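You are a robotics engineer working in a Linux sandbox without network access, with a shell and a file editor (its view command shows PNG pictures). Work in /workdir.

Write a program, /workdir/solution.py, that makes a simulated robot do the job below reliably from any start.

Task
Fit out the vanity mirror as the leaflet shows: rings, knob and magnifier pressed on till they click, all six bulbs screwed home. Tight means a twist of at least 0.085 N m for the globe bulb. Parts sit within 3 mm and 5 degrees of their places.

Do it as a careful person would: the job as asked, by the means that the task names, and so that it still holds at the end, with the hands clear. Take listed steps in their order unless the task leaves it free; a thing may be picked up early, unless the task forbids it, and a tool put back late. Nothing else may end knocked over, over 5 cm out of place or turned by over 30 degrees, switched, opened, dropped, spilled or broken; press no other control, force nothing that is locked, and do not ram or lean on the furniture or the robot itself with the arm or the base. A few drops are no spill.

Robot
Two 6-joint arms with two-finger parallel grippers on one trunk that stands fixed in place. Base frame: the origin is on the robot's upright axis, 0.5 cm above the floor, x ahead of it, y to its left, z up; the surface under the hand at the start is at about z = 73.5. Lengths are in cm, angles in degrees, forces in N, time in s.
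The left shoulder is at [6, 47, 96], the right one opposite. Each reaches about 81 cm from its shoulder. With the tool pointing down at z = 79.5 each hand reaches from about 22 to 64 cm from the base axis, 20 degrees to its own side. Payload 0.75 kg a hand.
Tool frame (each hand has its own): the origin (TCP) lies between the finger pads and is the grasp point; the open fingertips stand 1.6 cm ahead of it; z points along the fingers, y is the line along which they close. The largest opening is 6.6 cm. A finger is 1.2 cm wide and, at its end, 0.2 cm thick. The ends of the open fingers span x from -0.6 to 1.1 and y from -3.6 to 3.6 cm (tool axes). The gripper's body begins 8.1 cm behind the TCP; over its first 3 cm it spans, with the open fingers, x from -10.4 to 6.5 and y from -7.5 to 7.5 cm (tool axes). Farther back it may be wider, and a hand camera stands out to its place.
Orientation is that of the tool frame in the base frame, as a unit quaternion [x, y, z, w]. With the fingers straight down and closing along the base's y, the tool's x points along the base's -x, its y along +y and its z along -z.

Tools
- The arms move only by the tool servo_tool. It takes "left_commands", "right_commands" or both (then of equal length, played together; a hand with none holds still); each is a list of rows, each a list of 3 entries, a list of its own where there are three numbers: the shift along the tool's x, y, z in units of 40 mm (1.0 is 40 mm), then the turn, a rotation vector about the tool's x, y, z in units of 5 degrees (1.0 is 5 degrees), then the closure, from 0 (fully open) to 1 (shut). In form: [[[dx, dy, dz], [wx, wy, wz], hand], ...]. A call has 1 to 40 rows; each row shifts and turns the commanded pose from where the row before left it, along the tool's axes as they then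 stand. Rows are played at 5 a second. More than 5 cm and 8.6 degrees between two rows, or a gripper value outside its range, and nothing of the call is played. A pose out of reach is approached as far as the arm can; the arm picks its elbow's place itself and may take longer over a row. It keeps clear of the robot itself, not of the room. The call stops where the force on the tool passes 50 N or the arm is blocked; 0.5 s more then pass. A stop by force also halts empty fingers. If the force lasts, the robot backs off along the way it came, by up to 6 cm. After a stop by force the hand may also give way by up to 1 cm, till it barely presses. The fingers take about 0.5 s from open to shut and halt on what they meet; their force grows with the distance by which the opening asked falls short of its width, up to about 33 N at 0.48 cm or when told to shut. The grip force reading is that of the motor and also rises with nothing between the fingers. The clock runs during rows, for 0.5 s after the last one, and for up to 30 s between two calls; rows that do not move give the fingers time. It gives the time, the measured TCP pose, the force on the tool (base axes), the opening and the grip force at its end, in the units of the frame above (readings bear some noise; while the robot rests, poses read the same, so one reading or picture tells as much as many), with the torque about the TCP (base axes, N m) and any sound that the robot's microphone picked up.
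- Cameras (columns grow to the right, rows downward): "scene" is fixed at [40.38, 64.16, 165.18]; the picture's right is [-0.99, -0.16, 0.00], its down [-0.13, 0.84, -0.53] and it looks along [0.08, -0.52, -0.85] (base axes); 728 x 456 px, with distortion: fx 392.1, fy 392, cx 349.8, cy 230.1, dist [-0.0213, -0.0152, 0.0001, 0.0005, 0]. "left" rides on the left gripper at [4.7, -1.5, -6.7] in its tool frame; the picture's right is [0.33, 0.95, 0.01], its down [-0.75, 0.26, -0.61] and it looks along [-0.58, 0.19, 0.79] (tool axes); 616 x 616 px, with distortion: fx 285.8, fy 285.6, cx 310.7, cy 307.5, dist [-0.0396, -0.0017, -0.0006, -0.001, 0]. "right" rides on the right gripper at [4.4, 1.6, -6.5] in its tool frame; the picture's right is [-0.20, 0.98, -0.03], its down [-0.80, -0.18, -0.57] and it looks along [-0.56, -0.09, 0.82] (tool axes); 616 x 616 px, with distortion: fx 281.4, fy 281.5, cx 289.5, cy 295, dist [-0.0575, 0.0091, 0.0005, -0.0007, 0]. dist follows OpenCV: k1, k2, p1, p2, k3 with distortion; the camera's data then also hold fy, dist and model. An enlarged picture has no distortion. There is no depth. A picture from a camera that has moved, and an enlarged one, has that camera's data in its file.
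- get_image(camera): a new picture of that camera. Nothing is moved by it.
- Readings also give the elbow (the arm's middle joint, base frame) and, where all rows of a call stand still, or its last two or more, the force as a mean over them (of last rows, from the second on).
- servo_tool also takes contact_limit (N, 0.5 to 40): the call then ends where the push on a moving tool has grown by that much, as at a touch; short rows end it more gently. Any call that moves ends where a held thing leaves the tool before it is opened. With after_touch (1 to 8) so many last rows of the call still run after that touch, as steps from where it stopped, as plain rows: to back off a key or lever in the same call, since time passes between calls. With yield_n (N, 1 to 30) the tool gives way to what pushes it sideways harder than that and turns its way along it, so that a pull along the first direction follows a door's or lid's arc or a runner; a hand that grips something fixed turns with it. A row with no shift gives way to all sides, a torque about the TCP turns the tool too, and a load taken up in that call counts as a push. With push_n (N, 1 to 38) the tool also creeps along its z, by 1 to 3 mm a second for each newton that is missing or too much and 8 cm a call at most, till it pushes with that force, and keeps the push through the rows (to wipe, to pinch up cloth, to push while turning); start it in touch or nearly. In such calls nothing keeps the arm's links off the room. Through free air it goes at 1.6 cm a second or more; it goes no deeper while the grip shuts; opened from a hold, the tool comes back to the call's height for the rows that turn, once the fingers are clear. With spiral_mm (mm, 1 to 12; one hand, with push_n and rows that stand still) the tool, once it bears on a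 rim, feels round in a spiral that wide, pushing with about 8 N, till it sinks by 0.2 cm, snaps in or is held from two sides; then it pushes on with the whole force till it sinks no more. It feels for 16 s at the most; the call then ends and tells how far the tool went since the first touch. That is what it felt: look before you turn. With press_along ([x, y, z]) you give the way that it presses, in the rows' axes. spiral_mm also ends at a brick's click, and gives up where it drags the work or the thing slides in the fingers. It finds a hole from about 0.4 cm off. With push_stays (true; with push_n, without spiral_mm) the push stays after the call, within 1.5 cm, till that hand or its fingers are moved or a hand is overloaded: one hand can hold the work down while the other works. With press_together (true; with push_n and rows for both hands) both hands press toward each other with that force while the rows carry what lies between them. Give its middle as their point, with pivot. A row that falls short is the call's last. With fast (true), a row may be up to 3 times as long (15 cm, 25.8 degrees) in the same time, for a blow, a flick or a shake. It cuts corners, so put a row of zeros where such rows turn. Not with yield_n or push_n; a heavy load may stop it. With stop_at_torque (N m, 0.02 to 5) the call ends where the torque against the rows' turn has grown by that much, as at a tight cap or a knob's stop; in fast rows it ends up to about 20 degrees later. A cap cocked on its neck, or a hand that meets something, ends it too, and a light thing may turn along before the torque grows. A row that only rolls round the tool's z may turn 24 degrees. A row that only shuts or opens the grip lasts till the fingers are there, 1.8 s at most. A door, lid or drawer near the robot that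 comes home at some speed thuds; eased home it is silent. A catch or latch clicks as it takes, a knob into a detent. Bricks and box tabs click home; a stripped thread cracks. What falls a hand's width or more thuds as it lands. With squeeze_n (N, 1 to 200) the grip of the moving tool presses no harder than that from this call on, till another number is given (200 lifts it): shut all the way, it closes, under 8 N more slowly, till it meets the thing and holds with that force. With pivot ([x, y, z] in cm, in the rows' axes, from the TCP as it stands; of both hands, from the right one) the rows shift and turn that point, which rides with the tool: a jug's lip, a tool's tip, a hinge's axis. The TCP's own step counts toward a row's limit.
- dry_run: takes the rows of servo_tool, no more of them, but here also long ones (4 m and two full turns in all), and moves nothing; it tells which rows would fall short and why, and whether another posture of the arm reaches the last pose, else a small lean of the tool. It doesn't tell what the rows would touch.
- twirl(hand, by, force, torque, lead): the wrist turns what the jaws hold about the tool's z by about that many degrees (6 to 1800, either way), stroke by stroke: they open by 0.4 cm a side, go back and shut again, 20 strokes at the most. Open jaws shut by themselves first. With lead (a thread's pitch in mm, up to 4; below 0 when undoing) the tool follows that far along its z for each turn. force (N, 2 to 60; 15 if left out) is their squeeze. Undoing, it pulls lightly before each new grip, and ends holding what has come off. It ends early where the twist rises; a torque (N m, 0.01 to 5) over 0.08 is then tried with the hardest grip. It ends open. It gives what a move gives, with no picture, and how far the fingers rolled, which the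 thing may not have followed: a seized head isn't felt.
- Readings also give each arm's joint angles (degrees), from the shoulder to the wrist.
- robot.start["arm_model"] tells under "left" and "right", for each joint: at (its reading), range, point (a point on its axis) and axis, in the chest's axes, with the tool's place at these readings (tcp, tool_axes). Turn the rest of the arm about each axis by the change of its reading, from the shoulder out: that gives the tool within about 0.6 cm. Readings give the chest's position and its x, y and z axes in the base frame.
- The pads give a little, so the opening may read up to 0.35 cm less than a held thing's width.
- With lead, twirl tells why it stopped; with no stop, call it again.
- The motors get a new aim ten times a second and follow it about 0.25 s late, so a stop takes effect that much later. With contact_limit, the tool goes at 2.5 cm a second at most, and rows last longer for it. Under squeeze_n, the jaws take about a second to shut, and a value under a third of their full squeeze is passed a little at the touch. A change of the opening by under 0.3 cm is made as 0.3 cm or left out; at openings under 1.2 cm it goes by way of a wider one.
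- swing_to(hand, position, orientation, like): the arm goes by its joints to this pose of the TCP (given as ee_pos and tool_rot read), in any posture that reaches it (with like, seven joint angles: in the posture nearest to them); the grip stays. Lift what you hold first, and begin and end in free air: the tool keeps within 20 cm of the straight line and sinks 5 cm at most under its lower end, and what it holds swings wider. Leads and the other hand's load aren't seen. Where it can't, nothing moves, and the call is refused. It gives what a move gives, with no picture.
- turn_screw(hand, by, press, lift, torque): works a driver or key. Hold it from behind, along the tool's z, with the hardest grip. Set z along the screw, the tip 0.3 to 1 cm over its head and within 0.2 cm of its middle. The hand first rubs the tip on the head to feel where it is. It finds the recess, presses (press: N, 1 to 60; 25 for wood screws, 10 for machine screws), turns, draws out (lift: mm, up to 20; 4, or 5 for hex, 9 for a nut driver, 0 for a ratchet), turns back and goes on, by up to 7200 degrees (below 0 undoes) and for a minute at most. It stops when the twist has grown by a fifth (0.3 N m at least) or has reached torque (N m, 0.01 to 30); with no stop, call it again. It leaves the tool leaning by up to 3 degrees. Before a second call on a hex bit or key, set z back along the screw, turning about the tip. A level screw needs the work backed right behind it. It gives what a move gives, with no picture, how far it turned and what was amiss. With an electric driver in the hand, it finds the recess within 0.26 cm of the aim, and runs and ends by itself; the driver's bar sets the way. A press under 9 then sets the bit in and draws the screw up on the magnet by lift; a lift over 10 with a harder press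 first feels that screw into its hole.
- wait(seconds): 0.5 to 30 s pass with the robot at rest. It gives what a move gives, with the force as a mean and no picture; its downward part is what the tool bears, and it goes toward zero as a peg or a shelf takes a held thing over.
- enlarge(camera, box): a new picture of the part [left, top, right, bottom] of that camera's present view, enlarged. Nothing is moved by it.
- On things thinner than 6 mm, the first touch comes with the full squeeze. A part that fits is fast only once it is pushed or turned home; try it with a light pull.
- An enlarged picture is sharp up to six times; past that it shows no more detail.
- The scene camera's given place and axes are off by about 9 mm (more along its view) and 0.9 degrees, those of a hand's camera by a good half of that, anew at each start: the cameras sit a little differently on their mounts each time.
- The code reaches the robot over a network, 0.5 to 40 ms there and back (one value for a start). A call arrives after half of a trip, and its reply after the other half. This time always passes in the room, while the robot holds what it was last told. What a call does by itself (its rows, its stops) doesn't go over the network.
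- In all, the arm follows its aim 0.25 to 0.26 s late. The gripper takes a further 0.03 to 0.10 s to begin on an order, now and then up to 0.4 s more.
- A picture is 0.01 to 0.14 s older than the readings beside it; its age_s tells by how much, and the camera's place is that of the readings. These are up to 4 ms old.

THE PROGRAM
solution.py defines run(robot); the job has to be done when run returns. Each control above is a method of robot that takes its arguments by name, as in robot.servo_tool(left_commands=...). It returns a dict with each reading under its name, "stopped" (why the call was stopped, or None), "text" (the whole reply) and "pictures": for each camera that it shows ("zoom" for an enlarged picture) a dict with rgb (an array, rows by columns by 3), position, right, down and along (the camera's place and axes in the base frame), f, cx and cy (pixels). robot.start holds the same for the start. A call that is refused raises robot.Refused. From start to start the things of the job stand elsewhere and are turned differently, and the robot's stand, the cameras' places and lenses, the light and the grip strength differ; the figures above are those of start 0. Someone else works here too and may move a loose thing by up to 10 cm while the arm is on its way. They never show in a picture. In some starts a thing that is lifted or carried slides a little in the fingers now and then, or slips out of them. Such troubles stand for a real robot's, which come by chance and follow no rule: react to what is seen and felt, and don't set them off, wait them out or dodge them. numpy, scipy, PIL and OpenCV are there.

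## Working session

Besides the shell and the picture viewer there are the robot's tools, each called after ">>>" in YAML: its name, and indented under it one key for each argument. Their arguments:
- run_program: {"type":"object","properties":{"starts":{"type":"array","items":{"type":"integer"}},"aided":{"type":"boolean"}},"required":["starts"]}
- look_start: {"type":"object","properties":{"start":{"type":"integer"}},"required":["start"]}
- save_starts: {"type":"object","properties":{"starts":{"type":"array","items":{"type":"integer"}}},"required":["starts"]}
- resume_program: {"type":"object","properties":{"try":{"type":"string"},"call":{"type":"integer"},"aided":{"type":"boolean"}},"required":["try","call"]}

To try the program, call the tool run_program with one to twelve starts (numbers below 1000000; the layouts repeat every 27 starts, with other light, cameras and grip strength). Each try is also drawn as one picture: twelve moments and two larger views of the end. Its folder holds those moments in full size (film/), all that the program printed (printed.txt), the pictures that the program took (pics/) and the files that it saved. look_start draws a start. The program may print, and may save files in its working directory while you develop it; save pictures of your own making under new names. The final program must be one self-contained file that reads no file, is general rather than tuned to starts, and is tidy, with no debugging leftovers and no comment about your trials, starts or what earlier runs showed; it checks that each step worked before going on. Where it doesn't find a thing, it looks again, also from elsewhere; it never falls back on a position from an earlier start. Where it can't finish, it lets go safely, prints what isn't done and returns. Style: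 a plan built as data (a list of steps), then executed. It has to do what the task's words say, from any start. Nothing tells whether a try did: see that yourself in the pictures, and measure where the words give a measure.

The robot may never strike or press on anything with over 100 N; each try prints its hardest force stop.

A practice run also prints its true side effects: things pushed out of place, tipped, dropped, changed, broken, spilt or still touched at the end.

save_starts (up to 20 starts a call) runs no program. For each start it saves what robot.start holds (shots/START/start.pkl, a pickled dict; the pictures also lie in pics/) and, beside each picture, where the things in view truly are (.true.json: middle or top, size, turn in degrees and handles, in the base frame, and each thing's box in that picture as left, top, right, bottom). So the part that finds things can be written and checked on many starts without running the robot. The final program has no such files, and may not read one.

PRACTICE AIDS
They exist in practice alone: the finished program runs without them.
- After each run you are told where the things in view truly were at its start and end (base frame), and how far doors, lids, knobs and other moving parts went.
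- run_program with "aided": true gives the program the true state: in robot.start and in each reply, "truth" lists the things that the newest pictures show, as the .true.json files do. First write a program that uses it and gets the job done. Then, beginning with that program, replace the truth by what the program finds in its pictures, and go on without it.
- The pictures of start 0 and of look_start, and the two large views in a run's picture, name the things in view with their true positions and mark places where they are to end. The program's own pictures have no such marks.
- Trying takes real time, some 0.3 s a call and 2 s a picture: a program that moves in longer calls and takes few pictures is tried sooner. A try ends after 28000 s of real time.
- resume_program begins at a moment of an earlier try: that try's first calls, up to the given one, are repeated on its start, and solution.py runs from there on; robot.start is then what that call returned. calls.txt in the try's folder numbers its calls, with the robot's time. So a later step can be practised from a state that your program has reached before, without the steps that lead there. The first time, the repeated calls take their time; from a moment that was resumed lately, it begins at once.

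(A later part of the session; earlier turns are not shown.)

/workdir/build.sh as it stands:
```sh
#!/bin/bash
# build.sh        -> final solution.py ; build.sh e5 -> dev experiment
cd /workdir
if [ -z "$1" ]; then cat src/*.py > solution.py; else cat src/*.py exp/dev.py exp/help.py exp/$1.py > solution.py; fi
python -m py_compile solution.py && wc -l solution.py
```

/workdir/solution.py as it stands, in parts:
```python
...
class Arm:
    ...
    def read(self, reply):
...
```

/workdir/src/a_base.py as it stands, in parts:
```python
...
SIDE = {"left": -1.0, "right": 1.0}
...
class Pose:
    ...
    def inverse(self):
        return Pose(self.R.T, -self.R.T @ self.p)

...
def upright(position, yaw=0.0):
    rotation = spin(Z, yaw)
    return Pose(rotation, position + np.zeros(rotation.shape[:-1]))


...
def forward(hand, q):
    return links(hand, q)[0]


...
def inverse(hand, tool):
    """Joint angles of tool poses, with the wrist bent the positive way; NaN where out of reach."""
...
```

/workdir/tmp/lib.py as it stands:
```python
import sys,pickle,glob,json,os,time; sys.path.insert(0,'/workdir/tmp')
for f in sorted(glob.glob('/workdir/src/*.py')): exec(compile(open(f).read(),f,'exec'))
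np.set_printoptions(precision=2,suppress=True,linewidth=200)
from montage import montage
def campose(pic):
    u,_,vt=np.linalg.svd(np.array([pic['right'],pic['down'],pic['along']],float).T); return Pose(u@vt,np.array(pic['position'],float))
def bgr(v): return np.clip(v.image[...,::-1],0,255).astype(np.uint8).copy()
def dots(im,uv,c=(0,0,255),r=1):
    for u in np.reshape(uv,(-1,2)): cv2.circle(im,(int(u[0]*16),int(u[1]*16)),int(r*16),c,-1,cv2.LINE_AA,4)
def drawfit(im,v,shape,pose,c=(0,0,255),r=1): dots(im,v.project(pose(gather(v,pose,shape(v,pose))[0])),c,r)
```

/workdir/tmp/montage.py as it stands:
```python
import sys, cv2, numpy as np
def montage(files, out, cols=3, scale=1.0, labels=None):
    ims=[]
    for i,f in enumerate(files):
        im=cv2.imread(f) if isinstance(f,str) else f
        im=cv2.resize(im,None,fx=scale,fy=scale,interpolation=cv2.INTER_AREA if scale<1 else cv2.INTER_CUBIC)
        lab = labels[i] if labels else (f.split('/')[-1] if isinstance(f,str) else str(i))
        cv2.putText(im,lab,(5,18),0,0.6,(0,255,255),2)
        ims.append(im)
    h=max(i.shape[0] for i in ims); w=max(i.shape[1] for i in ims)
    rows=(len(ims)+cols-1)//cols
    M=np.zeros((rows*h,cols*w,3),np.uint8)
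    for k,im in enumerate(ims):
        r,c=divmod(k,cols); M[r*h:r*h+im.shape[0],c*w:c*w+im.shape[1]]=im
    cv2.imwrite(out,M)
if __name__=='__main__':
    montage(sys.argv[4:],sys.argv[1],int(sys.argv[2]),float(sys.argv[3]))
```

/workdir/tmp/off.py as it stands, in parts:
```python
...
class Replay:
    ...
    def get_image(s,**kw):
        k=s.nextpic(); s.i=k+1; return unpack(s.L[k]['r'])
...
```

>>> run_program:
  starts: [713,714,715,716,717,718,719,720,721,722,723,724]
  aided: false

```text
start 713: the program ran to its end; ended at 1745 s after 997 calls; force stops 0; side effects: none; picture: runs/079_start713/film.png
truly, at the start (base frame, cm): 
truly, at the end (base frame, cm): 
The mirror is fitted out.

start 714: the program ran to its end; ended at 1678 s after 950 calls; force stops 0; side effects: none; picture: runs/079_start714/film.png
truly, at the start (base frame, cm): vanity mirror middle [43.3, -9.2, 76.7], turned -80.0 degrees; trim ring middle [35.1, -40.6, 75.3], turned 120.0 degrees; trim ring middle [50.5, -35.4, 75.3], turned -115.0 degrees; trim ring middle [40.3, -35.7, 75.3], turned 3.0 degrees; trim ring middle [59.4, -28.1, 75.3], turned 178.0 degrees; trim ring middle [69.0, -41.4, 75.3], turned 169.0 degrees; trim ring middle [56.9, -37.1, 75.3], turned 14.0 degrees; globe bulb middle [28.3, 11.5, 76.2], turned -177.0 degrees; globe bulb middle [45.2, 11.4, 76.1], turned 69.0 degrees; globe bulb middle [30.2, 33.0, 76.1], turned 15.0 degrees; globe bulb middle [60.6, 27.4, 76.2], turned 109.0 degrees; globe bulb middle [25.5, 19.2, 76.1], turned 157.0 degrees; globe bulb middle [59.3, 13.3, 76.1], turned -91.0 degrees; dimmer knob middle [34.0, -31.1, 75.5], turned 101.0 degrees; magnifying mirror middle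 [58.9, -50.1, 75.4], turned -15.0 degrees; bulb rack middle [39.3, 18.9, 75.7], turned -84.0 degrees
truly, at the end (base frame, cm): vanity mirror middle [42.6, -9.1, 76.7], turned -81.0 degrees; trim ring middle [49.5, 3.8, 77.9], turned -4.0 degrees; trim ring middle [45.0, -20.5, 77.9], turned 95.0 degrees; trim ring middle [36.6, -21.9, 77.9], turned -28.0 degrees; trim ring middle [41.2, 2.4, 77.9], turned 164.0 degrees; trim ring middle [32.8, 1.0, 77.9], turned -107.0 degrees; trim ring middle [53.3, -19.1, 77.9], turned 160.0 degrees; globe bulb middle [53.3, -19.1, 80.5], turned -164.0 degrees; globe bulb middle [32.8, 1.0, 80.5], turned 105.0 degrees; globe bulb middle [36.6, -21.9, 80.5], turned -164.0 degrees; globe bulb middle [41.2, 2.4, 80.5], turned -13.0 degrees; globe bulb middle [49.5, 3.8, 80.5], turned 16.0 degrees; globe bulb middle [45.0, -20.5, 80.5], turned -150.0 degrees; dimmer knob middle [33.4, -14.7, 78.1], turned 67.0 degrees; magnifying mirror middle [32.1, -7.3, 78.0], turned 89.0 degrees; bulb rack middle [39.3, 19.0, 75.7], turned -83.0 degrees
The mirror is fitted out.

start 715: the program ran to its end; ended at 1726 s after 949 calls; force stops 0; side effects: none; picture: runs/079_start715/film.png
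truly, at the start (base frame, cm): vanity mirror middle [46.0, -2.2, 76.8], turned -95.0 degrees; trim ring middle [34.4, -21.0, 75.4], turned -147.0 degrees; trim ring middle [33.7, -28.8, 75.4], turned 178.0 degrees; trim ring middle [58.8, -24.1, 75.4], turned 128.0 degrees; trim ring middle [62.5, -32.5, 75.4], turned 144.0 degrees; trim ring middle [26.9, -34.3, 75.4], turned -32.0 degrees; trim ring middle [47.5, -41.0, 75.4], turned -110.0 degrees; globe bulb middle [33.4, 26.9, 76.3], turned 22.0 degrees; globe bulb middle [44.9, 47.2, 76.3], turned 87.0 degrees; globe bulb middle [70.6, 26.4, 76.4], turned -169.0 degrees; globe bulb middle [41.1, 39.9, 76.3], turned -123.0 degrees; globe bulb middle [52.5, 18.4, 76.4], turned -122.0 degrees; globe bulb middle [65.8, 17.2, 76.3], turned -9.0 degrees; dimmer knob middle [47.7, -24.6, 75.6], turned 167.0 degrees; magnifying mirror middle [26.9, -24.7, 75.5], turned -14.0 degrees; bulb rack middle [48.7, 28.0, 75.8], turned -97.0 degrees
truly, at the end (base frame, cm): vanity mirror middle [45.6, -2.0, 76.8], turned -96.0 degrees; trim ring middle [38.8, 10.3, 78.0], turned 152.0 degrees; trim ring middle [55.7, 8.6, 78.0], turned 129.0 degrees; trim ring middle [36.5, -12.8, 78.0], turned -38.0 degrees; trim ring middle [53.4, -14.5, 78.0], turned -21.0 degrees; trim ring middle [47.3, 9.4, 78.0], turned -108.0 degrees; trim ring middle [45.0, -13.6, 78.0], turned 39.0 degrees; globe bulb middle [55.7, 8.6, 80.6], turned -1.0 degrees; globe bulb middle [53.4, -14.5, 80.6], turned -79.0 degrees; globe bulb middle [36.5, -12.8, 80.6], turned 74.0 degrees; globe bulb middle [45.0, -13.6, 80.6], turned 27.0 degrees; globe bulb middle [38.8, 10.3, 80.6], turned 15.0 degrees; globe bulb middle [47.3, 9.4, 80.6], turned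 -14.0 degrees; dimmer knob middle [35.3, -5.0, 78.2], turned -73.0 degrees; magnifying mirror middle [36.0, 2.4, 78.1], turned 166.0 degrees; bulb rack middle [48.7, 28.0, 75.8], turned -97.0 degrees
The mirror is fitted out.

start 716: the program ran to its end; ended at 1661 s after 948 calls; force stops 0; side effects: none; picture: runs/079_start716/film.png
truly, at the start (base frame, cm): vanity mirror middle [46.1, 2.0, 76.7], turned -93.0 degrees; trim ring middle [31.8, -27.8, 75.2], turned -63.0 degrees; trim ring middle [50.9, -38.6, 75.2], turned -4.0 degrees; trim ring middle [44.3, -40.1, 75.2], turned 27.0 degrees; trim ring middle [42.0, -21.9, 75.2], turned 15.0 degrees; trim ring middle [64.7, -13.6, 75.2], turned -56.0 degrees; trim ring middle [54.0, -28.2, 75.2], turned 166.0 degrees; globe bulb middle [37.6, 39.0, 76.2], turned -95.0 degrees; globe bulb middle [29.7, 27.7, 76.1], turned -98.0 degrees; globe bulb middle [47.0, 42.1, 76.1], turned -106.0 degrees; globe bulb middle [47.5, 21.9, 76.1], turned -104.0 degrees; globe bulb middle [60.1, 44.5, 76.2], turned -23.0 degrees; globe bulb middle [62.6, 22.4, 76.1], turned -99.0 degrees; dimmer knob middle [54.0, -20.4, 75.5], turned -101.0 degrees; magnifying mirror middle [68.7, -20.7, 75.3], turned -94.0 degrees; bulb rack middle [44.9, 30.8, 75.6], turned -90.0 degrees
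truly, at the end (base frame, cm): vanity mirror middle [45.6, 2.4, 76.7], turned -91.0 degrees; trim ring middle [45.8, -9.2, 77.9], turned -44.0 degrees; trim ring middle [46.3, 14.0, 77.9], turned 22.0 degrees; trim ring middle [54.3, -9.4, 77.9], turned -149.0 degrees; trim ring middle [37.3, -9.0, 77.9], turned 48.0 degrees; trim ring middle [37.8, 14.2, 77.9], turned -23.0 degrees; trim ring middle [54.8, 13.8, 77.9], turned -135.0 degrees; globe bulb middle [37.8, 14.2, 80.5], turned -17.0 degrees; globe bulb middle [54.8, 13.8, 80.5], turned -11.0 degrees; globe bulb middle [37.3, -9.0, 80.5], turned 75.0 degrees; globe bulb middle [46.3, 14.0, 80.5], turned -15.0 degrees; globe bulb middle [54.3, -9.4, 80.5], turned 61.0 degrees; globe bulb middle [45.8, -9.2, 80.5], turned 61.0 degrees; dimmer knob middle [35.5, -1.4, 78.1], turned -115.0 degrees; magnifying mirror middle [35.6, 6.1, 78.0], turned -48.0 degrees; bulb rack middle [44.9, 30.8, 75.6], turned -90.0 degrees
The mirror is fitted out.

start 717: the program ran to its end; ended at 2009 s after 1123 calls; force stops 0; side effects: none; picture: runs/079_start717/film.png
truly, at the start (base frame, cm): vanity mirror middle [47.4, -6.7, 75.4], turned 176.0 degrees; trim ring middle [39.9, -32.4, 74.0], turned -167.0 degrees; trim ring middle [45.8, -28.8, 74.0], turned -120.0 degrees; trim ring middle [62.5, -29.6, 74.0], turned -7.0 degrees; trim ring middle [38.1, -38.0, 74.0], turned -120.0 degrees; trim ring middle [54.0, -27.6, 74.0], turned -108.0 degrees; trim ring middle [54.7, -35.3, 74.0], turned 46.0 degrees; globe bulb middle [38.9, 12.5, 74.9], turned -104.0 degrees; globe bulb middle [51.0, 14.0, 74.9], turned -133.0 degrees; globe bulb middle [30.2, 21.1, 74.9], turned -133.0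 degrees; globe bulb middle [39.3, 20.3, 75.4], turned 64.0 degrees; globe bulb middle [44.1, 41.3, 74.9], turned -137.0 degrees; globe bulb middle [66.2, 34.3, 74.9], turned 130.0 degrees; dimmer knob middle [30.2, -29.4, 74.2], turned 162.0 degrees; magnifying mirror middle [46.1, -38.8, 74.1], turned -13.0 degrees; bulb rack middle [47.3, 27.5, 74.4], turned -93.0 degrees
truly, at the end (base frame, cm): vanity mirror middle [45.3, -7.1, 75.4], turned 169.0 degrees; trim ring middle [33.8, -5.4, 76.6], turned 161.0 degrees; trim ring middle [56.6, -9.7, 76.6], turned -28.0 degrees; trim ring middle [35.4, 2.9, 76.6], turned 53.0 degrees; trim ring middle [58.2, -1.4, 76.6], turned -169.0 degrees; trim ring middle [55.1, -18.1, 76.6], turned 95.0 degrees; globe bulb middle [33.8, -5.4, 79.2], turned -48.0 degrees; globe bulb middle [56.6, -9.7, 79.2], turned 160.0 degrees; globe bulb middle [35.4, 2.9, 79.2], turned -16.0 degrees; globe bulb middle [58.2, -1.4, 79.2], turned 40.0 degrees; globe bulb middle [55.1, -18.1, 79.2], turned -173.0 degrees; dimmer knob middle [43.3, 3.5, 76.8], turned 20.0 degrees; magnifying mirror middle [50.6, 2.1, 76.7], turned -141.0 degrees; bulb rack middle [47.4, 27.6, 74.4], turned -94.0 degrees
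Setback: the ring is no longer where it was
The mirror is fitted out.

start 718: the program ran to its end; ended at 1642 s after 933 calls; force stops 0; side effects: none; picture: runs/079_start718/film.png
truly, at the start (base frame, cm): 
truly, at the end (base frame, cm): 
The mirror is fitted out.

start 719: the program ran to its end; ended at 1780 s after 1009 calls; force stops 0; side effects: none; picture: runs/079_start719/film.png
truly, at the start (base frame, cm): vanity mirror middle [47.7, -2.1, 75.4], turned -99.0 degrees; trim ring middle [29.3, -3.1, 74.0], turned -13.0 degrees; trim ring middle [36.3, -43.9, 74.0], turned -89.0 degrees; trim ring middle [62.7, -31.1, 74.0], turned 89.0 degrees; trim ring middle [31.0, -28.8, 74.0], turned 5.0 degrees; trim ring middle [38.8, -32.2, 74.0], turned 146.0 degrees; trim ring middle [53.1, -27.6, 74.0], turned 26.0 degrees; globe bulb middle [37.4, 33.2, 74.9], turned 131.0 degrees; globe bulb middle [33.9, 22.3, 74.9], turned -43.0 degrees; globe bulb middle [66.9, 27.5, 74.9], turned -101.0 degrees; globe bulb middle [64.7, 19.6, 74.9], turned -123.0 degrees; globe bulb middle [51.1, 16.7, 74.9], turned 75.0 degrees; globe bulb middle [59.6, 38.0, 74.8], turned -97.0 degrees; dimmer knob middle [63.1, -14.8, 74.2], turned -45.0 degrees; magnifying mirror middle [45.5, -34.8, 74.1], turned 1.0 degrees; bulb rack middle [48.4, 25.4, 74.4], turned -93.0 degrees
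truly, at the end (base frame, cm): vanity mirror middle [47.5, -0.8, 75.4], turned -100.0 degrees; trim ring middle [37.6, -10.8, 76.6], turned 54.0 degrees; trim ring middle [50.0, 10.6, 76.6], turned 79.0 degrees; trim ring middle [41.6, 12.0, 76.6], turned 43.0 degrees; trim ring middle [58.3, 9.1, 76.6], turned 141.0 degrees; trim ring middle [45.9, -12.3, 76.6], turned -127.0 degrees; trim ring middle [54.3, -13.8, 76.6], turned 25.0 degrees; globe bulb middle [41.6, 12.0, 79.2], turned 1.0 degrees; globe bulb middle [50.0, 10.6, 79.2], turned 0.0 degrees; globe bulb middle [45.9, -12.3, 79.2], turned 59.0 degrees; globe bulb middle [58.3, 9.1, 79.2], turned 1.0 degrees; globe bulb middle [54.3, -13.8, 79.2], turned -168.0 degrees; globe bulb middle [37.6, -10.8, 79.2], turned 91.0 degrees; dimmer knob middle [36.9, -3.0, 76.8], turned -63.0 degrees; magnifying mirror middle [38.2, 4.4, 76.7], turned 177.0 degrees; bulb rack middle [48.4, 25.4, 74.4], turned -93.0 degrees
The mirror is fitted out.

start 720: the program ran to its end; ended at 1870 s after 1061 calls; force stops 0; side effects: none; picture: runs/079_start720/film.png
truly, at the start (base frame, cm): vanity mirror middle [41.8, 4.3, 75.7], turned -84.0 degrees; trim ring middle [66.3, -28.7, 74.3], turned -66.0 degrees; trim ring middle [39.4, -24.2, 74.3], turned -4.0 degrees; trim ring middle [50.3, -21.2, 74.3], turned 139.0 degrees; trim ring middle [50.7, -30.3, 74.3], turned -146.0 degrees; trim ring middle [46.4, -35.0, 74.3], turned -82.0 degrees; trim ring middle [60.3, -10.0, 74.3], turned -2.0 degrees; globe bulb middle [62.3, 35.6, 75.1], turned 86.0 degrees; globe bulb middle [25.3, 22.9, 75.2], turned 81.0 degrees; globe bulb middle [60.5, 18.5, 75.2], turned -104.0 degrees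; globe bulb middle [28.5, 31.8, 75.2], turned -84.0 degrees; globe bulb middle [38.2, 49.1, 75.1], turned -56.0 degrees; globe bulb middle [55.0, 27.0, 75.1], turned -146.0 degrees; dimmer knob middle [64.8, -18.4, 74.5], turned -14.0 degrees; magnifying mirror middle [35.5, -31.8, 74.4], turned 164.0 degrees; bulb rack middle [41.9, 30.6, 74.7], turned -85.0 degrees
truly, at the end (base frame, cm): vanity mirror middle [41.2, 4.5, 75.7], turned -83.0 degrees; trim ring middle [40.3, 16.1, 76.9], turned -51.0 degrees; trim ring middle [43.0, -6.9, 76.9], turned 147.0 degrees; trim ring middle [51.5, -5.9, 76.9], turned 170.0 degrees; trim ring middle [34.6, -7.9, 76.9], turned 83.0 degrees; trim ring middle [31.8, 15.1, 76.9], turned 44.0 degrees; globe bulb middle [48.7, 17.1, 79.5], turned -27.0 degrees; globe bulb middle [34.6, -7.9, 79.5], turned 110.0 degrees; globe bulb middle [43.0, -6.9, 79.5], turned 77.0 degrees; globe bulb middle [40.3, 16.1, 79.5], turned -12.0 degrees; globe bulb middle [51.5, -5.9, 79.5], turned 92.0 degrees; globe bulb middle [31.8, 15.1, 79.5], turned -35.0 degrees; dimmer knob middle [31.7, -0.6, 77.1], turned 117.0 degrees; magnifying mirror middle [30.8, 6.8, 77.0], turned 60.0 degrees; bulb rack middle [41.9, 30.6, 74.7], turned -85.0 degrees
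Setback: the ring is no longer where it was
The mirror is fitted out.

start 721: the program ran to its end; ended at 1797 s after 1051 calls; force stops 0; side effects: none; picture: runs/079_start721/film.png
truly, at the start (base frame, cm): vanity mirror middle [47.6, 1.3, 76.6], turned -95.0 degrees; trim ring middle [40.3, -26.7, 75.2], turned 39.0 degrees; trim ring middle [50.6, -34.1, 75.2], turned -4.0 degrees; trim ring middle [53.1, -18.4, 75.2], turned -68.0 degrees; trim ring middle [35.1, -20.4, 75.2], turned 36.0 degrees; trim ring middle [41.3, -16.9, 75.2], turned -161.0 degrees; trim ring middle [57.6, -36.5, 75.2], turned 97.0 degrees; globe bulb middle [35.5, 23.1, 76.1], turned -158.0 degrees; globe bulb middle [36.0, 45.1, 76.1], turned -150.0 degrees; globe bulb middle [66.4, 12.0, 76.0], turned 175.0 degrees; globe bulb middle [62.2, 33.4, 76.0], turned 48.0 degrees; globe bulb middle [56.5, 42.0, 76.1], turned -91.0 degrees; globe bulb middle [66.3, 22.0, 76.0], turned -112.0 degrees; dimmer knob middle [70.7, -28.5, 75.4], turned -82.0 degrees; magnifying mirror middle [38.7, -39.2, 75.3], turned -58.0 degrees; bulb rack middle [49.0, 30.8, 75.6], turned -93.0 degrees
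truly, at the end (base frame, cm): vanity mirror middle [46.9, 1.3, 76.6], turned -97.0 degrees; trim ring middle [48.8, 12.8, 77.8], turned -68.0 degrees; trim ring middle [37.5, -9.2, 77.8], turned -85.0 degrees; trim ring middle [57.3, 11.7, 77.8], turned -38.0 degrees; trim ring middle [40.4, 13.8, 77.8], turned 152.0 degrees; trim ring middle [54.4, -11.3, 77.8], turned 155.0 degrees; globe bulb middle [48.8, 12.8, 80.4], turned -14.0 degrees; globe bulb middle [54.4, -11.3, 80.4], turned -151.0 degrees; globe bulb middle [40.4, 13.8, 80.4], turned -15.0 degrees; globe bulb middle [57.3, 11.7, 80.4], turned 17.0 degrees; globe bulb middle [37.5, -9.2, 80.4], turned 91.0 degrees; dimmer knob middle [36.5, -1.4, 78.0], turned -99.0 degrees; magnifying mirror middle [37.4, 6.0, 77.9], turned 166.0 degrees; bulb rack middle [49.0, 30.8, 75.6], turned -93.0 degrees
The mirror is fitted out.

start 722: the program ran to its end; ended at 1639 s after 909 calls; force stops 0; side effects: none; picture: runs/079_start722/film.png
truly, at the start (base frame, cm): vanity mirror middle [42.3, -2.4, 77.0], turned -101.0 degrees; trim ring middle [35.9, -21.7, 75.6], turned -115.0 degrees; trim ring middle [39.1, -35.3, 75.6], turned 174.0 degrees; trim ring middle [39.1, -42.0, 75.6], turned -74.0 degrees; trim ring middle [55.6, -40.4, 75.6], turned -112.0 degrees; trim ring middle [48.5, -26.8, 75.6], turned 161.0 degrees; trim ring middle [37.6, -28.5, 75.6], turned 14.0 degrees; globe bulb middle [65.2, 12.4, 76.6], turned -153.0 degrees; globe bulb middle [62.3, 34.1, 76.5], turned -1.0 degrees; globe bulb middle [32.7, 35.9, 76.6], turned 152.0 degrees; globe bulb middle [32.6, 22.8, 76.6], turned -14.0 degrees; globe bulb middle [64.8, 22.2, 76.6], turned -6.0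 degrees; globe bulb middle [37.2, 45.0, 76.6], turned 73.0 degrees; dimmer knob middle [43.0, -25.9, 75.8], turned 73.0 degrees; magnifying mirror middle [32.9, -37.2, 75.7], turned 97.0 degrees; bulb rack middle [47.1, 25.7, 76.0], turned -94.0 degrees
truly, at the end (base frame, cm): vanity mirror middle [41.7, -2.5, 77.0], turned -103.0 degrees; trim ring middle [36.5, 10.5, 78.2], turned 168.0 degrees; trim ring middle [31.3, -12.1, 78.2], turned 21.0 degrees; trim ring middle [47.9, -15.9, 78.2], turned -144.0 degrees; trim ring middle [39.6, -14.0, 78.2], turned 112.0 degrees; trim ring middle [53.1, 6.8, 78.2], turned 78.0 degrees; trim ring middle [44.8, 8.7, 78.2], turned -94.0 degrees; globe bulb middle [31.3, -12.1, 80.8], turned -16.0 degrees; globe bulb middle [44.8, 8.7, 80.8], turned -30.0 degrees; globe bulb middle [47.9, -15.9, 80.8], turned -135.0 degrees; globe bulb middle [53.1, 6.8, 80.8], turned -13.0 degrees; globe bulb middle [36.5, 10.5, 80.8], turned 0.0 degrees; globe bulb middle [39.6, -14.0, 80.8], turned 147.0 degrees; dimmer knob middle [31.1, -4.2, 78.4], turned 147.0 degrees; magnifying mirror middle [32.7, 3.1, 78.3], turned 50.0 degrees; bulb rack middle [47.1, 25.7, 76.0], turned -94.0 degrees
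The mirror is fitted out.

start 723: the program ran to its end; ended at 2362 s after 1308 calls; force stops 0; side effects: none; picture: runs/079_start723/film.png
truly, at the start (base frame, cm): vanity mirror middle [50.9, -2.1, 75.8], turned -8.0 degrees; trim ring middle [30.8, -22.7, 74.4], turned 22.0 degrees; trim ring middle [45.2, -36.7, 74.4], turned 76.0 degrees; trim ring middle [61.4, -27.3, 74.4], turned 29.0 degrees; trim ring middle [51.5, -42.6, 74.4], turned 95.0 degrees; trim ring middle [67.7, -35.6, 74.4], turned -56.0 degrees; trim ring middle [34.8, -39.8, 74.4], turned 6.0 degrees; globe bulb middle [62.9, 31.7, 75.3], turned 69.0 degrees; globe bulb middle [35.6, 32.8, 75.3], turned -23.0 degrees; globe bulb middle [64.5, 20.3, 75.3], turned 53.0 degrees; globe bulb middle [58.6, 16.8, 75.4], turned -86.0 degrees; globe bulb middle [56.5, 40.2, 75.3], turned -87.0 degrees; globe bulb middle [32.0, 20.4, 75.3], turned 92.0 degrees; dimmer knob middle [40.1, -27.8, 74.6], turned -58.0 degrees; magnifying mirror middle [55.3, -26.7, 74.5], turned 105.0 degrees; bulb rack middle [49.0, 25.8, 74.8], turned -96.0 degrees
truly, at the end (base frame, cm): vanity mirror middle [50.6, -2.1, 75.8], turned -11.0 degrees; trim ring middle [62.1, -3.9, 77.0], turned -109.0 degrees; trim ring middle [60.4, -12.2, 77.0], turned -37.0 degrees; trim ring middle [37.7, -7.6, 77.0], turned -153.0 degrees; trim ring middle [63.8, 4.5, 77.0], turned 100.0 degrees; trim ring middle [41.0, 9.1, 77.0], turned -15.0 degrees; trim ring middle [39.3, 0.7, 77.0], turned -88.0 degrees; globe bulb middle [37.7, -7.6, 79.6], turned 73.0 degrees; globe bulb middle [63.8, 4.5, 79.6], turned 74.0 degrees; globe bulb middle [39.3, 0.7, 79.6], turned 104.0 degrees; globe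 bulb middle [41.0, 9.1, 79.6], turned 100.0 degrees; globe bulb middle [60.4, -12.2, 79.6], turned 178.0 degrees; globe bulb middle [62.1, -3.9, 79.6], turned 146.0 degrees; dimmer knob middle [52.6, -12.6, 77.2], turned -179.0 degrees; magnifying mirror middle [45.2, -11.2, 77.1], turned 162.0 degrees; bulb rack middle [48.9, 25.8, 74.8], turned -96.0 degrees
Setback: the left arm cannot reach that far
The mirror is fitted out.

start 724: the program ran to its end; ended at 1963 s after 1103 calls; force stops 0; side effects: none; picture: runs/079_start724/film.png
truly, at the start (base frame, cm): vanity mirror middle [43.3, -4.1, 75.7], turned -179.0 degrees; trim ring middle [48.5, -21.4, 74.3], turned 25.0 degrees; trim ring middle [35.5, -44.3, 74.3], turned -169.0 degrees; trim ring middle [66.1, -16.2, 74.3], turned -170.0 degrees; trim ring middle [58.5, -39.7, 74.3], turned 5.0 degrees; trim ring middle [43.6, -31.4, 74.3], turned -151.0 degrees; trim ring middle [32.1, -32.4, 74.3], turned 69.0 degrees; globe bulb middle [63.9, 34.3, 75.2], turned 40.0 degrees; globe bulb middle [64.2, 23.1, 75.2], turned 24.0 degrees; globe bulb middle [50.5, 36.4, 75.2], turned -62.0 degrees; globe bulb middle [36.7, 35.4, 75.2], turned 130.0 degrees; globe bulb middle [64.1, -5.3, 75.2], turned -162.0 degrees; globe bulb middle [62.9, 10.4, 75.2], turned 73.0 degrees; dimmer knob middle [39.5, -24.8, 74.5], turned 47.0 degrees; magnifying mirror middle [54.9, -29.5, 74.4], turned -165.0 degrees; bulb rack middle [46.0, 24.2, 74.7], turned -89.0 degrees
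truly, at the end (base frame, cm): vanity mirror middle [42.9, -4.6, 75.7], turned 172.0 degrees; trim ring middle [31.4, -3.5, 76.9], turned 109.0 degrees; trim ring middle [54.4, -6.7, 76.9], turned 66.0 degrees; trim ring middle [32.5, 4.9, 76.9], turned 108.0 degrees; trim ring middle [53.2, -15.1, 76.9], turned 32.0 degrees; trim ring middle [55.5, 1.8, 76.9], turned -41.0 degrees; globe bulb middle [55.5, 1.8, 79.5], turned 25.0 degrees; globe bulb middle [31.4, -3.5, 79.5], turned -18.0 degrees; globe bulb middle [54.4, -6.7, 79.5], turned 56.0 degrees; globe bulb middle [53.2, -15.1, 79.5], turned -172.0 degrees; globe bulb middle [32.5, 4.9, 79.5], turned -31.0 degrees; dimmer knob middle [40.3, 5.8, 77.1], turned -68.0 degrees; magnifying mirror middle [47.7, 4.8, 77.0], turned 142.0 degrees; bulb rack middle [46.0, 24.2, 74.7], turned -89.0 degrees
The mirror is fitted out.
```

```bash
cd /workdir; cat tmp/ends.py tmp/spot.py tmp/last2.py; python tmp/ends.py 079_start713 079_start718 079_start717 079_start720 079_start721 079_start724
```

```text
import sys,glob
from PIL import Image,ImageDraw
R=sys.argv[1:]; W,H=600,450
out=Image.new('RGB',(3*W,H*((len(R)+2)//3)))
for k,r in enumerate(R):
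    im=Image.open(sorted(glob.glob(f'/workdir/runs/{r}/film/*'))[-1]).convert('RGB').crop((200,110,460,305)).resize((W,H),Image.LANCZOS)
    ImageDraw.Draw(im).text((5,5),r,fill='red'); out.paste(im,(k%3*W,k//3*H))
out.save('/workdir/tmp/ends.png')
# spot.py RUN:x,y,z ... : the latest hand picture that has this point well in its upper middle
import sys,glob,json,numpy as np
sys.path.insert(0,'/workdir/tmp')
from montage import montage
files=[];labels=[]
for a in sys.argv[1:]:
    r,p=a.split(':'); p=np.array([float(v) for v in p.split(',')])
    for f in sorted(glob.glob(f'/workdir/runs/{r}/pics/*.png'),key=lambda f:-int(f.split('/')[-1].split('_')[0])):
        c=json.load(open(f[:-3]+'json')); d=p-c['position']; z=d@c['along']; u,v=d@c['right']/z,d@c['down']/z
        if z>3 and abs(u)<0.8 and -0.9<v<-0.38: files.append(f); labels.append(r+' '+f.split('/')[-1]); break
montage(files,'/workdir/tmp/last.png',3,0.8,labels)
# last wide picture of the mirror: the one taken from the lookout before the last bulb is screwed, and the very last
import sys,glob,json
sys.path.insert(0,'/workdir/tmp')
from montage import montage
files=[];labels=[]
for r in sys.argv[1:]:
    p=sorted(glob.glob(f'/workdir/runs/{r}/pics/*.png'),key=lambda f:int(f.split('/')[-1].split('_')[0]))[-7:]
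    f=max(p,key=lambda f:json.load(open(f[:-3]+'json'))['position'][2])
    files.append(f);labels.append(r+' '+f.split('/')[-1])
montage(files,'/workdir/tmp/last.png',3,0.9,labels)
```

View /workdir/tmp/ends.png

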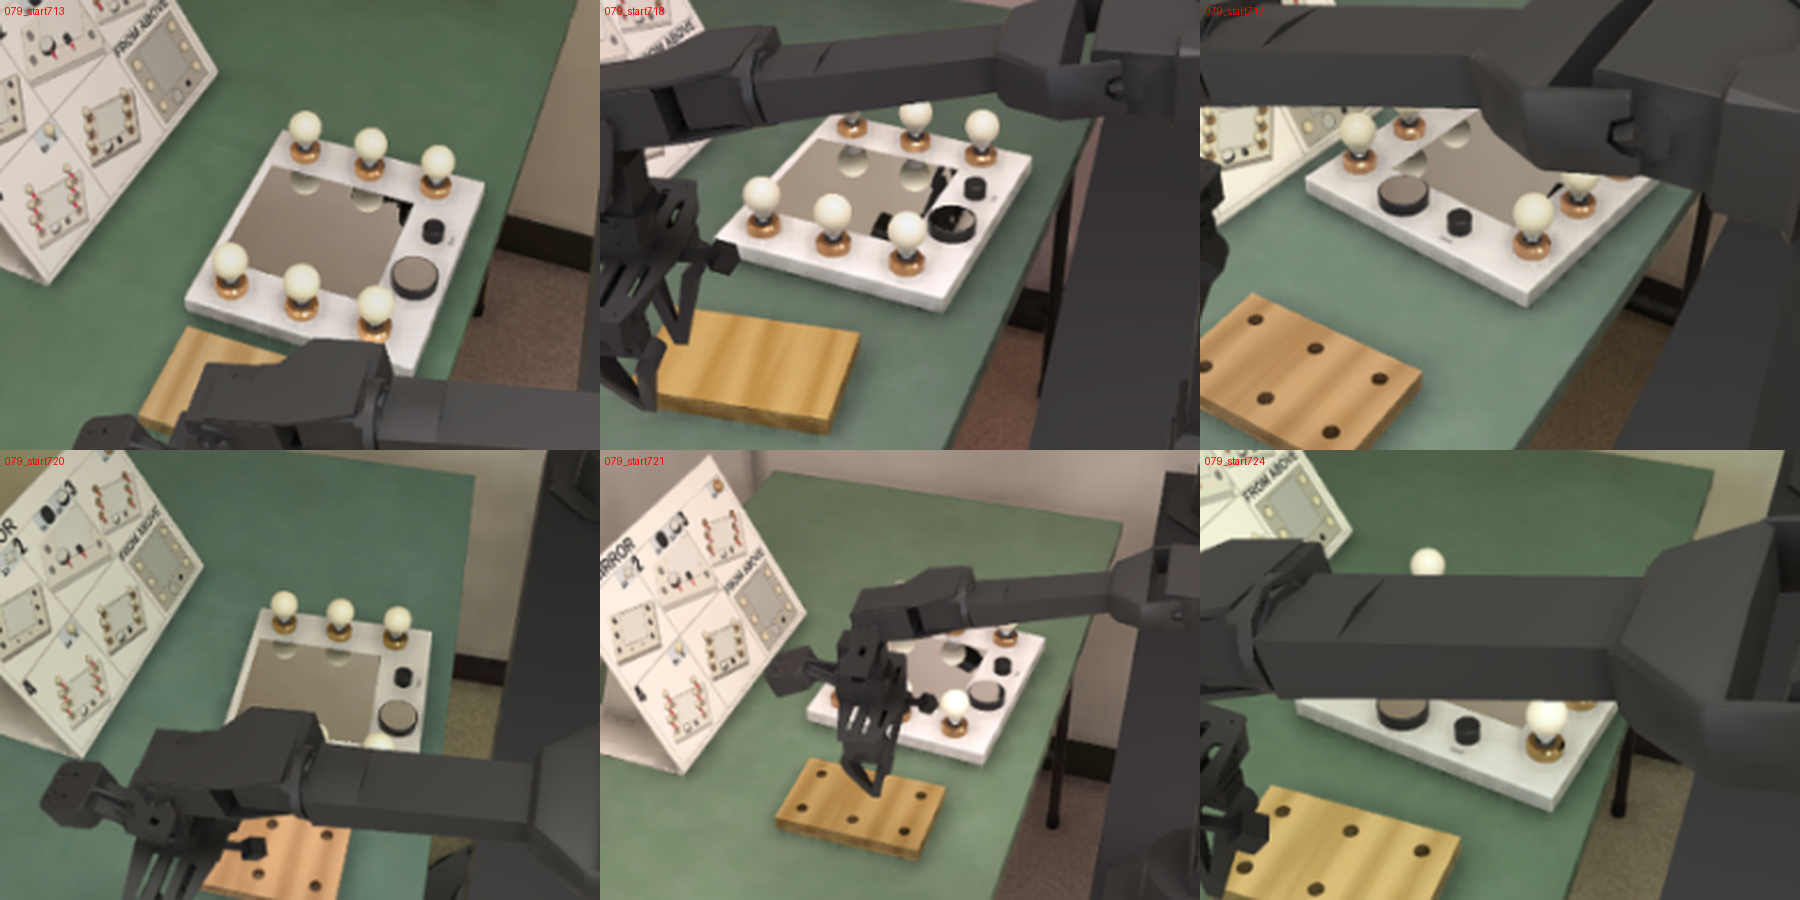

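```bash
cd /workdir && cat src/a_base.py > tmp/checker.py && cat >> tmp/checker.py <<'E'


def run(robot):
    seen={}
    for hand in SIDE:
        for q in ([30,-15,120,0,77,0],[60,-15,120,0,77,0],[62,35,54,0,91,0],[40,35,54,0,91,0],[0,2,103,0,75,0]):
            t=forward(hand,np.array(q,float))
            robot.swing_to(hand=hand,position=list(t.p),like=list(np.insert(np.array(q,float),2,0.0)),orientation=list(Rotation.from_matrix(t.R).as_quat()))
            for x in robot.get_image(camera=hand).get('truth') or []: seen[(x['name'],round(x['centre'][0]/1.0),round(x['centre'][1]/1.0))]=x
    m=[x for x in seen.values() if x['name']=='vanity mirror'][0]; M=upright(np.array(m['centre']),m['yaw']).inverse()
    print('mirror',m['centre'],m['yaw'])
    for name in('trim ring','globe bulb','dimmer knob','magnifying mirror'):
        print(name,sorted((*M(x['centre']).round(1).tolist(),x.get('tilt')) for x in seen.values() if x['name']==name))
    print({x['name'] for x in seen.values()})
E
cp tmp/checker.py solution.py; for s in 713 717 718 720 721 724; do tail -1 runs/079_start$s/calls.txt; done
```

```text
997 1744.8 s servo_tool
1123 2008.5 s servo_tool
933 1641.5 s servo_tool
1061 1869.5 s servo_tool
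1051 1796.7 s servo_tool
1103 1963.2 s servo_tool
```

>>> resume_program:
  try: "079_start713"
  call: 997
  aided: true

```text
start 713: the program crashed; ended at 1760 s after 20 calls; force stops 0; side effects: none; picture: runs/080_start713/film.png
truly, at the start (base frame, cm): 
truly, at the end (base frame, cm): 
Traceback (most recent call last):
  File "solution.py", line 186, in run
    m=[x for x in seen.values() if x['name']=='vanity mirror'][0]; M=upright(np.array(m['centre']),m['yaw']).inverse()
      ~~~~~~~~~~~~~~~~~~~~~~~~~~~~~~~~~~~~~~~~~~~~~~~~~~~~~~~~^^^
IndexError: list index out of range
```

>>> resume_program:
  try: "079_start718"
  call: 933
  aided: true

```text
start 718: the program crashed; ended at 1657 s after 20 calls; force stops 0; side effects: none; picture: runs/081_start718/film.png
truly, at the start (base frame, cm): 
truly, at the end (base frame, cm): 
Traceback (most recent call last):
  File "solution.py", line 186, in run
    m=[x for x in seen.values() if x['name']=='vanity mirror'][0]; M=upright(np.array(m['centre']),m['yaw']).inverse()
      ~~~~~~~~~~~~~~~~~~~~~~~~~~~~~~~~~~~~~~~~~~~~~~~~~~~~~~~~^^^
IndexError: list index out of range
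```

>>> resume_program:
  try: "079_start717"
  call: 1123
  aided: true

```text
start 717: the program ran to its end; ended at 2024 s after 20 calls; force stops 0; side effects: none; picture: runs/082_start717/film.png
truly, at the start (base frame, cm): vanity mirror middle [47.4, -6.7, 75.4], turned 176.0 degrees; trim ring middle [39.9, -32.4, 74.0], turned -167.0 degrees; trim ring middle [45.8, -28.8, 74.0], turned -120.0 degrees; trim ring middle [62.5, -29.6, 74.0], turned -7.0 degrees; trim ring middle [38.1, -38.0, 74.0], turned -120.0 degrees; trim ring middle [54.0, -27.6, 74.0], turned -108.0 degrees; trim ring middle [54.7, -35.3, 74.0], turned 46.0 degrees; globe bulb middle [38.9, 12.5, 74.9], turned -104.0 degrees; globe bulb middle [51.0, 14.0, 74.9], turned -133.0 degrees; globe bulb middle [30.2, 21.1, 74.9], turned -133.0 degrees; globe bulb middle [39.3, 20.3, 75.4], turned 64.0 degrees; globe bulb middle [44.1, 41.3, 74.9], turned -137.0 degrees; globe bulb middle [66.2, 34.3, 74.9], turned 130.0 degrees; dimmer knob middle [30.2, -29.4, 74.2], turned 162.0 degrees; magnifying mirror middle [46.1, -38.8, 74.1], turned -13.0 degrees; bulb rack middle [47.3, 27.5, 74.4], turned -93.0 degrees
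truly, at the end (base frame, cm): vanity mirror middle [45.3, -7.1, 75.4], turned 169.0 degrees; trim ring middle [33.8, -5.4, 76.6], turned 161.0 degrees; trim ring middle [32.3, -13.8, 76.6], turned 143.0 degrees; trim ring middle [56.6, -9.7, 76.6], turned -28.0 degrees; trim ring middle [35.4, 2.9, 76.6], turned 53.0 degrees; trim ring middle [58.2, -1.4, 76.6], turned -169.0 degrees; trim ring middle [55.1, -18.1, 76.6], turned 95.0 degrees; globe bulb middle [33.8, -5.4, 79.2], turned -48.0 degrees; globe bulb middle [56.6, -9.7, 79.2], turned 160.0 degrees; globe bulb middle [35.4, 2.9, 79.2], turned -16.0 degrees; globe bulb middle [58.2, -1.4, 79.2], turned 40.0 degrees; globe bulb middle [55.1, -18.1, 79.2], turned -173.0 degrees; dimmer knob middle [43.3, 3.5, 76.8], turned 20.0 degrees; magnifying mirror middle [50.6, 2.1, 76.7], turned -141.0 degrees; bulb rack middle [47.4, 27.6, 74.4], turned -94.0 degrees
mirror [45.3, -7.1, 75.4] 169.0
trim ring [(-11.7, 8.9, 1.2, 0), (-11.6, -8.1, 1.2, 0), (-11.6, 0.4, 1.2, 0), (11.5, 9.1, 1.2, 0), (11.6, -7.9, 1.2, 0), (11.6, 0.5, 1.2, 0)]
globe bulb [(-11.7, 8.9, 3.8, 0), (-11.6, -8.1, 3.8, 0), (-11.6, 0.4, 3.8, 0), (11.5, 9.1, 3.8, 0), (11.6, -7.9, 3.8, 0), (11.6, 0.5, 3.8, 0)]
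dimmer knob [(4.0, -10.0, 1.4, 0)]
magnifying mirror [(-3.4, -10.0, 1.3, 0)]
{'bulb rack', 'magnifying mirror', 'vanity mirror', 'globe bulb', 'trim ring', 'dimmer knob'}
```

```bash
cd /workdir && cat tmp/ok.py | head -30; python - <<'E'
import pickle,collections
for s in('703','709'):
    L=pickle.load(open(f'/workdir/runs/078_start{s}/log.pkl','rb'))
    print(s,collections.Counter(t['name'] for e in L if e['call']=='get_image' for t in e['r'].get('truth') or []),[(e['n'],len(e['r'].get('truth') or [])) for e in L if e['call']=='get_image'][::6])
E
ls runs/080_start713/pics | head -30
```

```text
# ok.py RUNPREFIX: last logged truth of every seat, in the mirror's frame
NOSHOW=1
exec(open('/workdir/tmp/lib.py').read())
import gc
for d in sorted(glob.glob(f'/workdir/runs/{sys.argv[1]}*')):
    if not os.path.exists(d+'/log.pkl'): continue
    L=pickle.load(open(d+'/log.pkl','rb')); seen={}
    seats=[('knob',THIN_PEG),('magnif',THICK_PEG)]+[('ring',s) for s in SOCKETS]+[('globe',s) for s in SOCKETS]
    for e in L:
        T=e.get('r',{}).get('truth') or []; m=[t for t in T if t['name']=='vanity mirror']
        if not m: continue
        M=upright(np.array(m[0]['centre']),m[0]['yaw']).inverse()
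        for k,(n,s) in enumerate(seats):
            for t in T:
                p=M(t['centre'])
                if n in t['name'] and norm(flat(p-s))<1.5: seen[k]=(norm(flat(p-s)),p[2],t.get('tilt',0))
    print(d.split('/')[-1],len(seen),'off %.2f'%max(v[0] for v in seen.values()),'tilt',max(v[2] for v in seen.values()),'z',' '.join('%.1f'%seen[k][1] for k in sorted(seen)),flush=True)
    del L; gc.collect()
703 Counter({'trim ring': 228, 'globe bulb': 228, 'vanity mirror': 38, 'dimmer knob': 38, 'magnifying mirror': 38, 'leaflet': 36}) [(4, 0), (16, 0), (29, 0), (41, 0), (55, 0), (88, 0), (123, 0), (165, 0), (201, 0), (235, 0), (274, 0), (286, 0), (299, 0), (311, 0), (335, 16), (385, 0), (422, 0), (462, 0), (494, 16), (606, 0), (635, 0), (706, 0), (744, 0), (800, 16), (878, 16), (936, 0), (974, 0), (1034, 0), (1061, 0)]
709 Counter({'trim ring': 90, 'globe bulb': 90, 'vanity mirror': 15, 'dimmer knob': 15, 'magnifying mirror': 15, 'leaflet': 15}) [(4, 0), (16, 0), (29, 0), (41, 0), (55, 0), (78, 0), (113, 0), (145, 0), (180, 0), (192, 0), (205, 0), (224, 0), (260, 0), (295, 0), (325, 16), (364, 0), (406, 0), (442, 0), (472, 0), (549, 0), (590, 0), (634, 0), (677, 0), (744, 0), (772, 16), (910, 0), (936, 0), (1015, 0), (1051, 0)]
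1065_left.json
1065_left.png
1067_left.json
1067_left.png
1069_left.json
1069_left.png
1071_left.json
1071_left.png
1073_left.json
1073_left.png
1075_right.json
1075_right.png
1077_right.json
1077_right.png
1079_right.json
1079_right.png
1081_right.json
1081_right.png
1083_right.json
1083_right.png
```

```bash
cd /workdir && python - <<'E'
import pickle,collections,numpy as np
L=pickle.load(open(f'/workdir/runs/078_start703/log.pkl','rb')); last=None
for e in L:
    if e['call'] in('servo_tool','swing_to'): last=e['r']
    if e['call']=='get_image' and e['r'].get('truth') and e['n']%3==0:
        h=e['kw']['camera']; p=e['r']['pictures'][h]; print(e['n'],h,p['position'],p['along'],last[h+'_joint angles'])
E
python - <<'E'
s=open('/workdir/tmp/checker.py').read()
s=s.replace("([30,-15,120,0,77,0],[60,-15,120,0,77,0],[62,35,54,0,91,0],[40,35,54,0,91,0],[0,2,103,0,75,0])","([30,-15,120,0,77,0],[60,-15,120,0,77,0],[62,35,54,0,91,0],*[[w,35,54,0,91,r] for w in (62,45) for r in (-160,-110,-60,60,110,160)],[40,35,54,0,91,0],[0,2,103,0,75,0])")
open('/workdir/tmp/checker.py','w').write(s); open('/workdir/solution.py','w').write(s)
E
```

```text
141 right [49.81 -8.8  87.99] [ 0.8942  0.3507 -0.2782] [41.3, 44.7, 0.0, 68.4, -19.7, 26.8, 28.8]
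324 left [ 28.21 -11.88  82.35] [ 0.9413 -0.2956 -0.1628] [71.8, 63.1, 0.0, 43.0, -40.1, 45.1, 64.0]
828 left [53.27 17.02 92.71] [ 0.8169 -0.2397 -0.5246] [31.4, 49.5, 0.0, 47.6, 0.2, 61.8, 0.8]
```

>>> resume_program:
  try: "079_start713"
  call: 997
  aided: true

```text
start 713: the program crashed; ended at 1809 s after 68 calls; force stops 0; side effects: none; picture: runs/083_start713/film.png
truly, at the start (base frame, cm): 
truly, at the end (base frame, cm): 
Traceback (most recent call last):
  File "solution.py", line 186, in run
    m=[x for x in seen.values() if x['name']=='vanity mirror'][0]; M=upright(np.array(m['centre']),m['yaw']).inverse()
      ~~~~~~~~~~~~~~~~~~~~~~~~~~~~~~~~~~~~~~~~~~~~~~~~~~~~~~~~^^^
IndexError: list index out of range
```

>>> resume_program:
  try: "079_start718"
  call: 933
  aided: true

```text
start 718: the program crashed; ended at 1707 s after 68 calls; force stops 0; side effects: none; picture: runs/084_start718/film.png
truly, at the start (base frame, cm): 
truly, at the end (base frame, cm): 
Traceback (most recent call last):
  File "solution.py", line 186, in run
    m=[x for x in seen.values() if x['name']=='vanity mirror'][0]; M=upright(np.array(m['centre']),m['yaw']).inverse()
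      ~~~~~~~~~~~~~~~~~~~~~~~~~~~~~~~~~~~~~~~~~~~~~~~~~~~~~~~~^^^
IndexError: list index out of range
```

```bash
cd /workdir && python - <<'E'
s=open('/workdir/tmp/checker.py').read()
s=s.replace("*[[w,35,54,0,91,r] for w in (62,45) for r in (-160,-110,-60,60,110,160)]","*[[w,42,52,0,b,0] for w in (50,31) for b in (60,40)]")
open('/workdir/tmp/checker.py','w').write(s); open('/workdir/solution.py','w').write(s)
E
```

```text
(no output)
```

>>> resume_program:
  try: "079_start718"
  call: 933
  aided: true

```text
start 718: the program ran to its end; ended at 1668 s after 36 calls; force stops 0; side effects: none; picture: runs/085_start718/film.png
truly, at the start (base frame, cm): 
truly, at the end (base frame, cm): 
mirror [41.1, -8.0, 76.2] -99.0
trim ring [(-11.6, -8.0, 1.1, 0), (-11.6, 0.5, 1.1, 0), (-11.6, 9.0, 1.1, 0), (11.5, 0.6, 1.1, 0), (11.5, 9.1, 1.1, 0), (11.7, -7.9, 1.1, 0)]
globe bulb [(-11.6, -8.0, 3.8, 0), (-11.6, 0.5, 3.8, 0), (-11.6, 9.0, 3.8, 0), (11.5, 0.6, 3.8, 0), (11.5, 9.1, 3.8, 0), (11.7, -7.9, 3.8, 0)]
dimmer knob [(4.1, -9.9, 1.4, 0)]
magnifying mirror [(-3.5, -10.0, 1.2, 0)]
{'magnifying mirror', 'vanity mirror', 'leaflet', 'dimmer knob', 'globe bulb', 'trim ring'}
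```

>>> resume_program:
  try: "079_start713"
  call: 997
  aided: true

```text
start 713: the program ran to its end; ended at 1770 s after 36 calls; force stops 0; side effects: none; picture: runs/086_start713/film.png
truly, at the start (base frame, cm): 
truly, at the end (base frame, cm): 
mirror [46.4, -5.7, 75.8] -97.0
trim ring [(-11.7, 8.9, 1.2, 0), (-11.6, -8.1, 1.2, 0), (-11.6, 0.5, 1.2, 0), (11.5, 0.5, 1.2, 0), (11.5, 9.1, 1.2, 0), (11.6, -8.0, 1.2, 0)]
globe bulb [(-11.7, 8.9, 3.8, 0), (-11.6, -8.1, 3.8, 0), (-11.6, 0.5, 3.8, 0), (11.5, 0.5, 3.8, 0), (11.5, 9.1, 3.8, 0), (11.6, -8.0, 3.8, 0)]
dimmer knob [(4.0, -10.0, 1.4, 0)]
magnifying mirror [(-3.5, -10.0, 1.3, 0)]
{'globe bulb', 'dimmer knob', 'trim ring', 'vanity mirror', 'magnifying mirror', 'leaflet'}
```

>>> resume_program:
  try: "079_start720"
  call: 1061
  aided: true

```text
start 720: the program ran to its end; ended at 1896 s after 36 calls; force stops 0; side effects: none; picture: runs/087_start720/film.png
truly, at the start (base frame, cm): vanity mirror middle [41.8, 4.3, 75.7], turned -84.0 degrees; trim ring middle [66.3, -28.7, 74.3], turned -66.0 degrees; trim ring middle [39.4, -24.2, 74.3], turned -4.0 degrees; trim ring middle [50.3, -21.2, 74.3], turned 139.0 degrees; trim ring middle [50.7, -30.3, 74.3], turned -146.0 degrees; trim ring middle [46.4, -35.0, 74.3], turned -82.0 degrees; trim ring middle [60.3, -10.0, 74.3], turned -2.0 degrees; globe bulb middle [62.3, 35.6, 75.1], turned 86.0 degrees; globe bulb middle [25.3, 22.9, 75.2], turned 81.0 degrees; globe bulb middle [60.5, 18.5, 75.2], turned -104.0 degrees; globe bulb middle [28.5, 31.8, 75.2], turned -84.0 degrees; globe bulb middle [38.2, 49.1, 75.1], turned -56.0 degrees; globe bulb middle [55.0, 27.0, 75.1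], turned -146.0 degrees; dimmer knob middle [64.8, -18.4, 74.5], turned -14.0 degrees; magnifying mirror middle [35.5, -31.8, 74.4], turned 164.0 degrees; bulb rack middle [41.9, 30.6, 74.7], turned -85.0 degrees
truly, at the end (base frame, cm): vanity mirror middle [41.2, 4.5, 75.7], turned -83.0 degrees; trim ring middle [40.3, 16.1, 76.9], turned -51.0 degrees; trim ring middle [43.0, -6.9, 76.9], turned 147.0 degrees; trim ring middle [51.5, -5.9, 76.9], turned 170.0 degrees; trim ring middle [48.7, 17.1, 76.9], turned -138.0 degrees; trim ring middle [34.6, -7.9, 76.9], turned 83.0 degrees; globe bulb middle [48.7, 17.1, 79.5], turned -27.0 degrees; globe bulb middle [34.6, -7.9, 79.5], turned 110.0 degrees; globe bulb middle [43.0, -6.9, 79.5], turned 77.0 degrees; globe bulb middle [40.3, 16.1, 79.5], turned -12.0 degrees; globe bulb middle [51.5, -5.9, 79.5], turned 92.0 degrees; globe bulb middle [31.8, 15.1, 79.5], turned -35.0 degrees; dimmer knob middle [31.7, -0.6, 77.1], turned 117.0 degrees; magnifying mirror middle [30.8, 6.8, 77.0], turned 60.0 degrees; bulb rack middle [41.9, 30.6, 74.7], turned -85.0 degrees
mirror [41.2, 4.5, 75.7] -83.0
trim ring [(-11.7, -8.0, 1.2, 0), (-11.6, 0.5, 1.2, 0), (-11.6, 9.0, 1.2, 0), (11.5, -8.1, 1.2, 0), (11.5, 0.4, 1.2, 0), (11.6, 9.0, 1.2, 0)]
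globe bulb [(-11.7, -8.0, 3.8, 0), (-11.6, 0.5, 3.8, 0), (-11.6, 9.0, 3.8, 0), (11.5, -8.1, 3.8, 0), (11.5, 0.4, 3.8, 0), (11.6, 9.0, 3.8, 0)]
dimmer knob [(3.9, -10.1, 1.4, 0)]
magnifying mirror [(-3.6, -10.0, 1.3, 0)]
{'bulb rack', 'vanity mirror', 'dimmer knob', 'magnifying mirror', 'leaflet', 'trim ring', 'globe bulb'}
```

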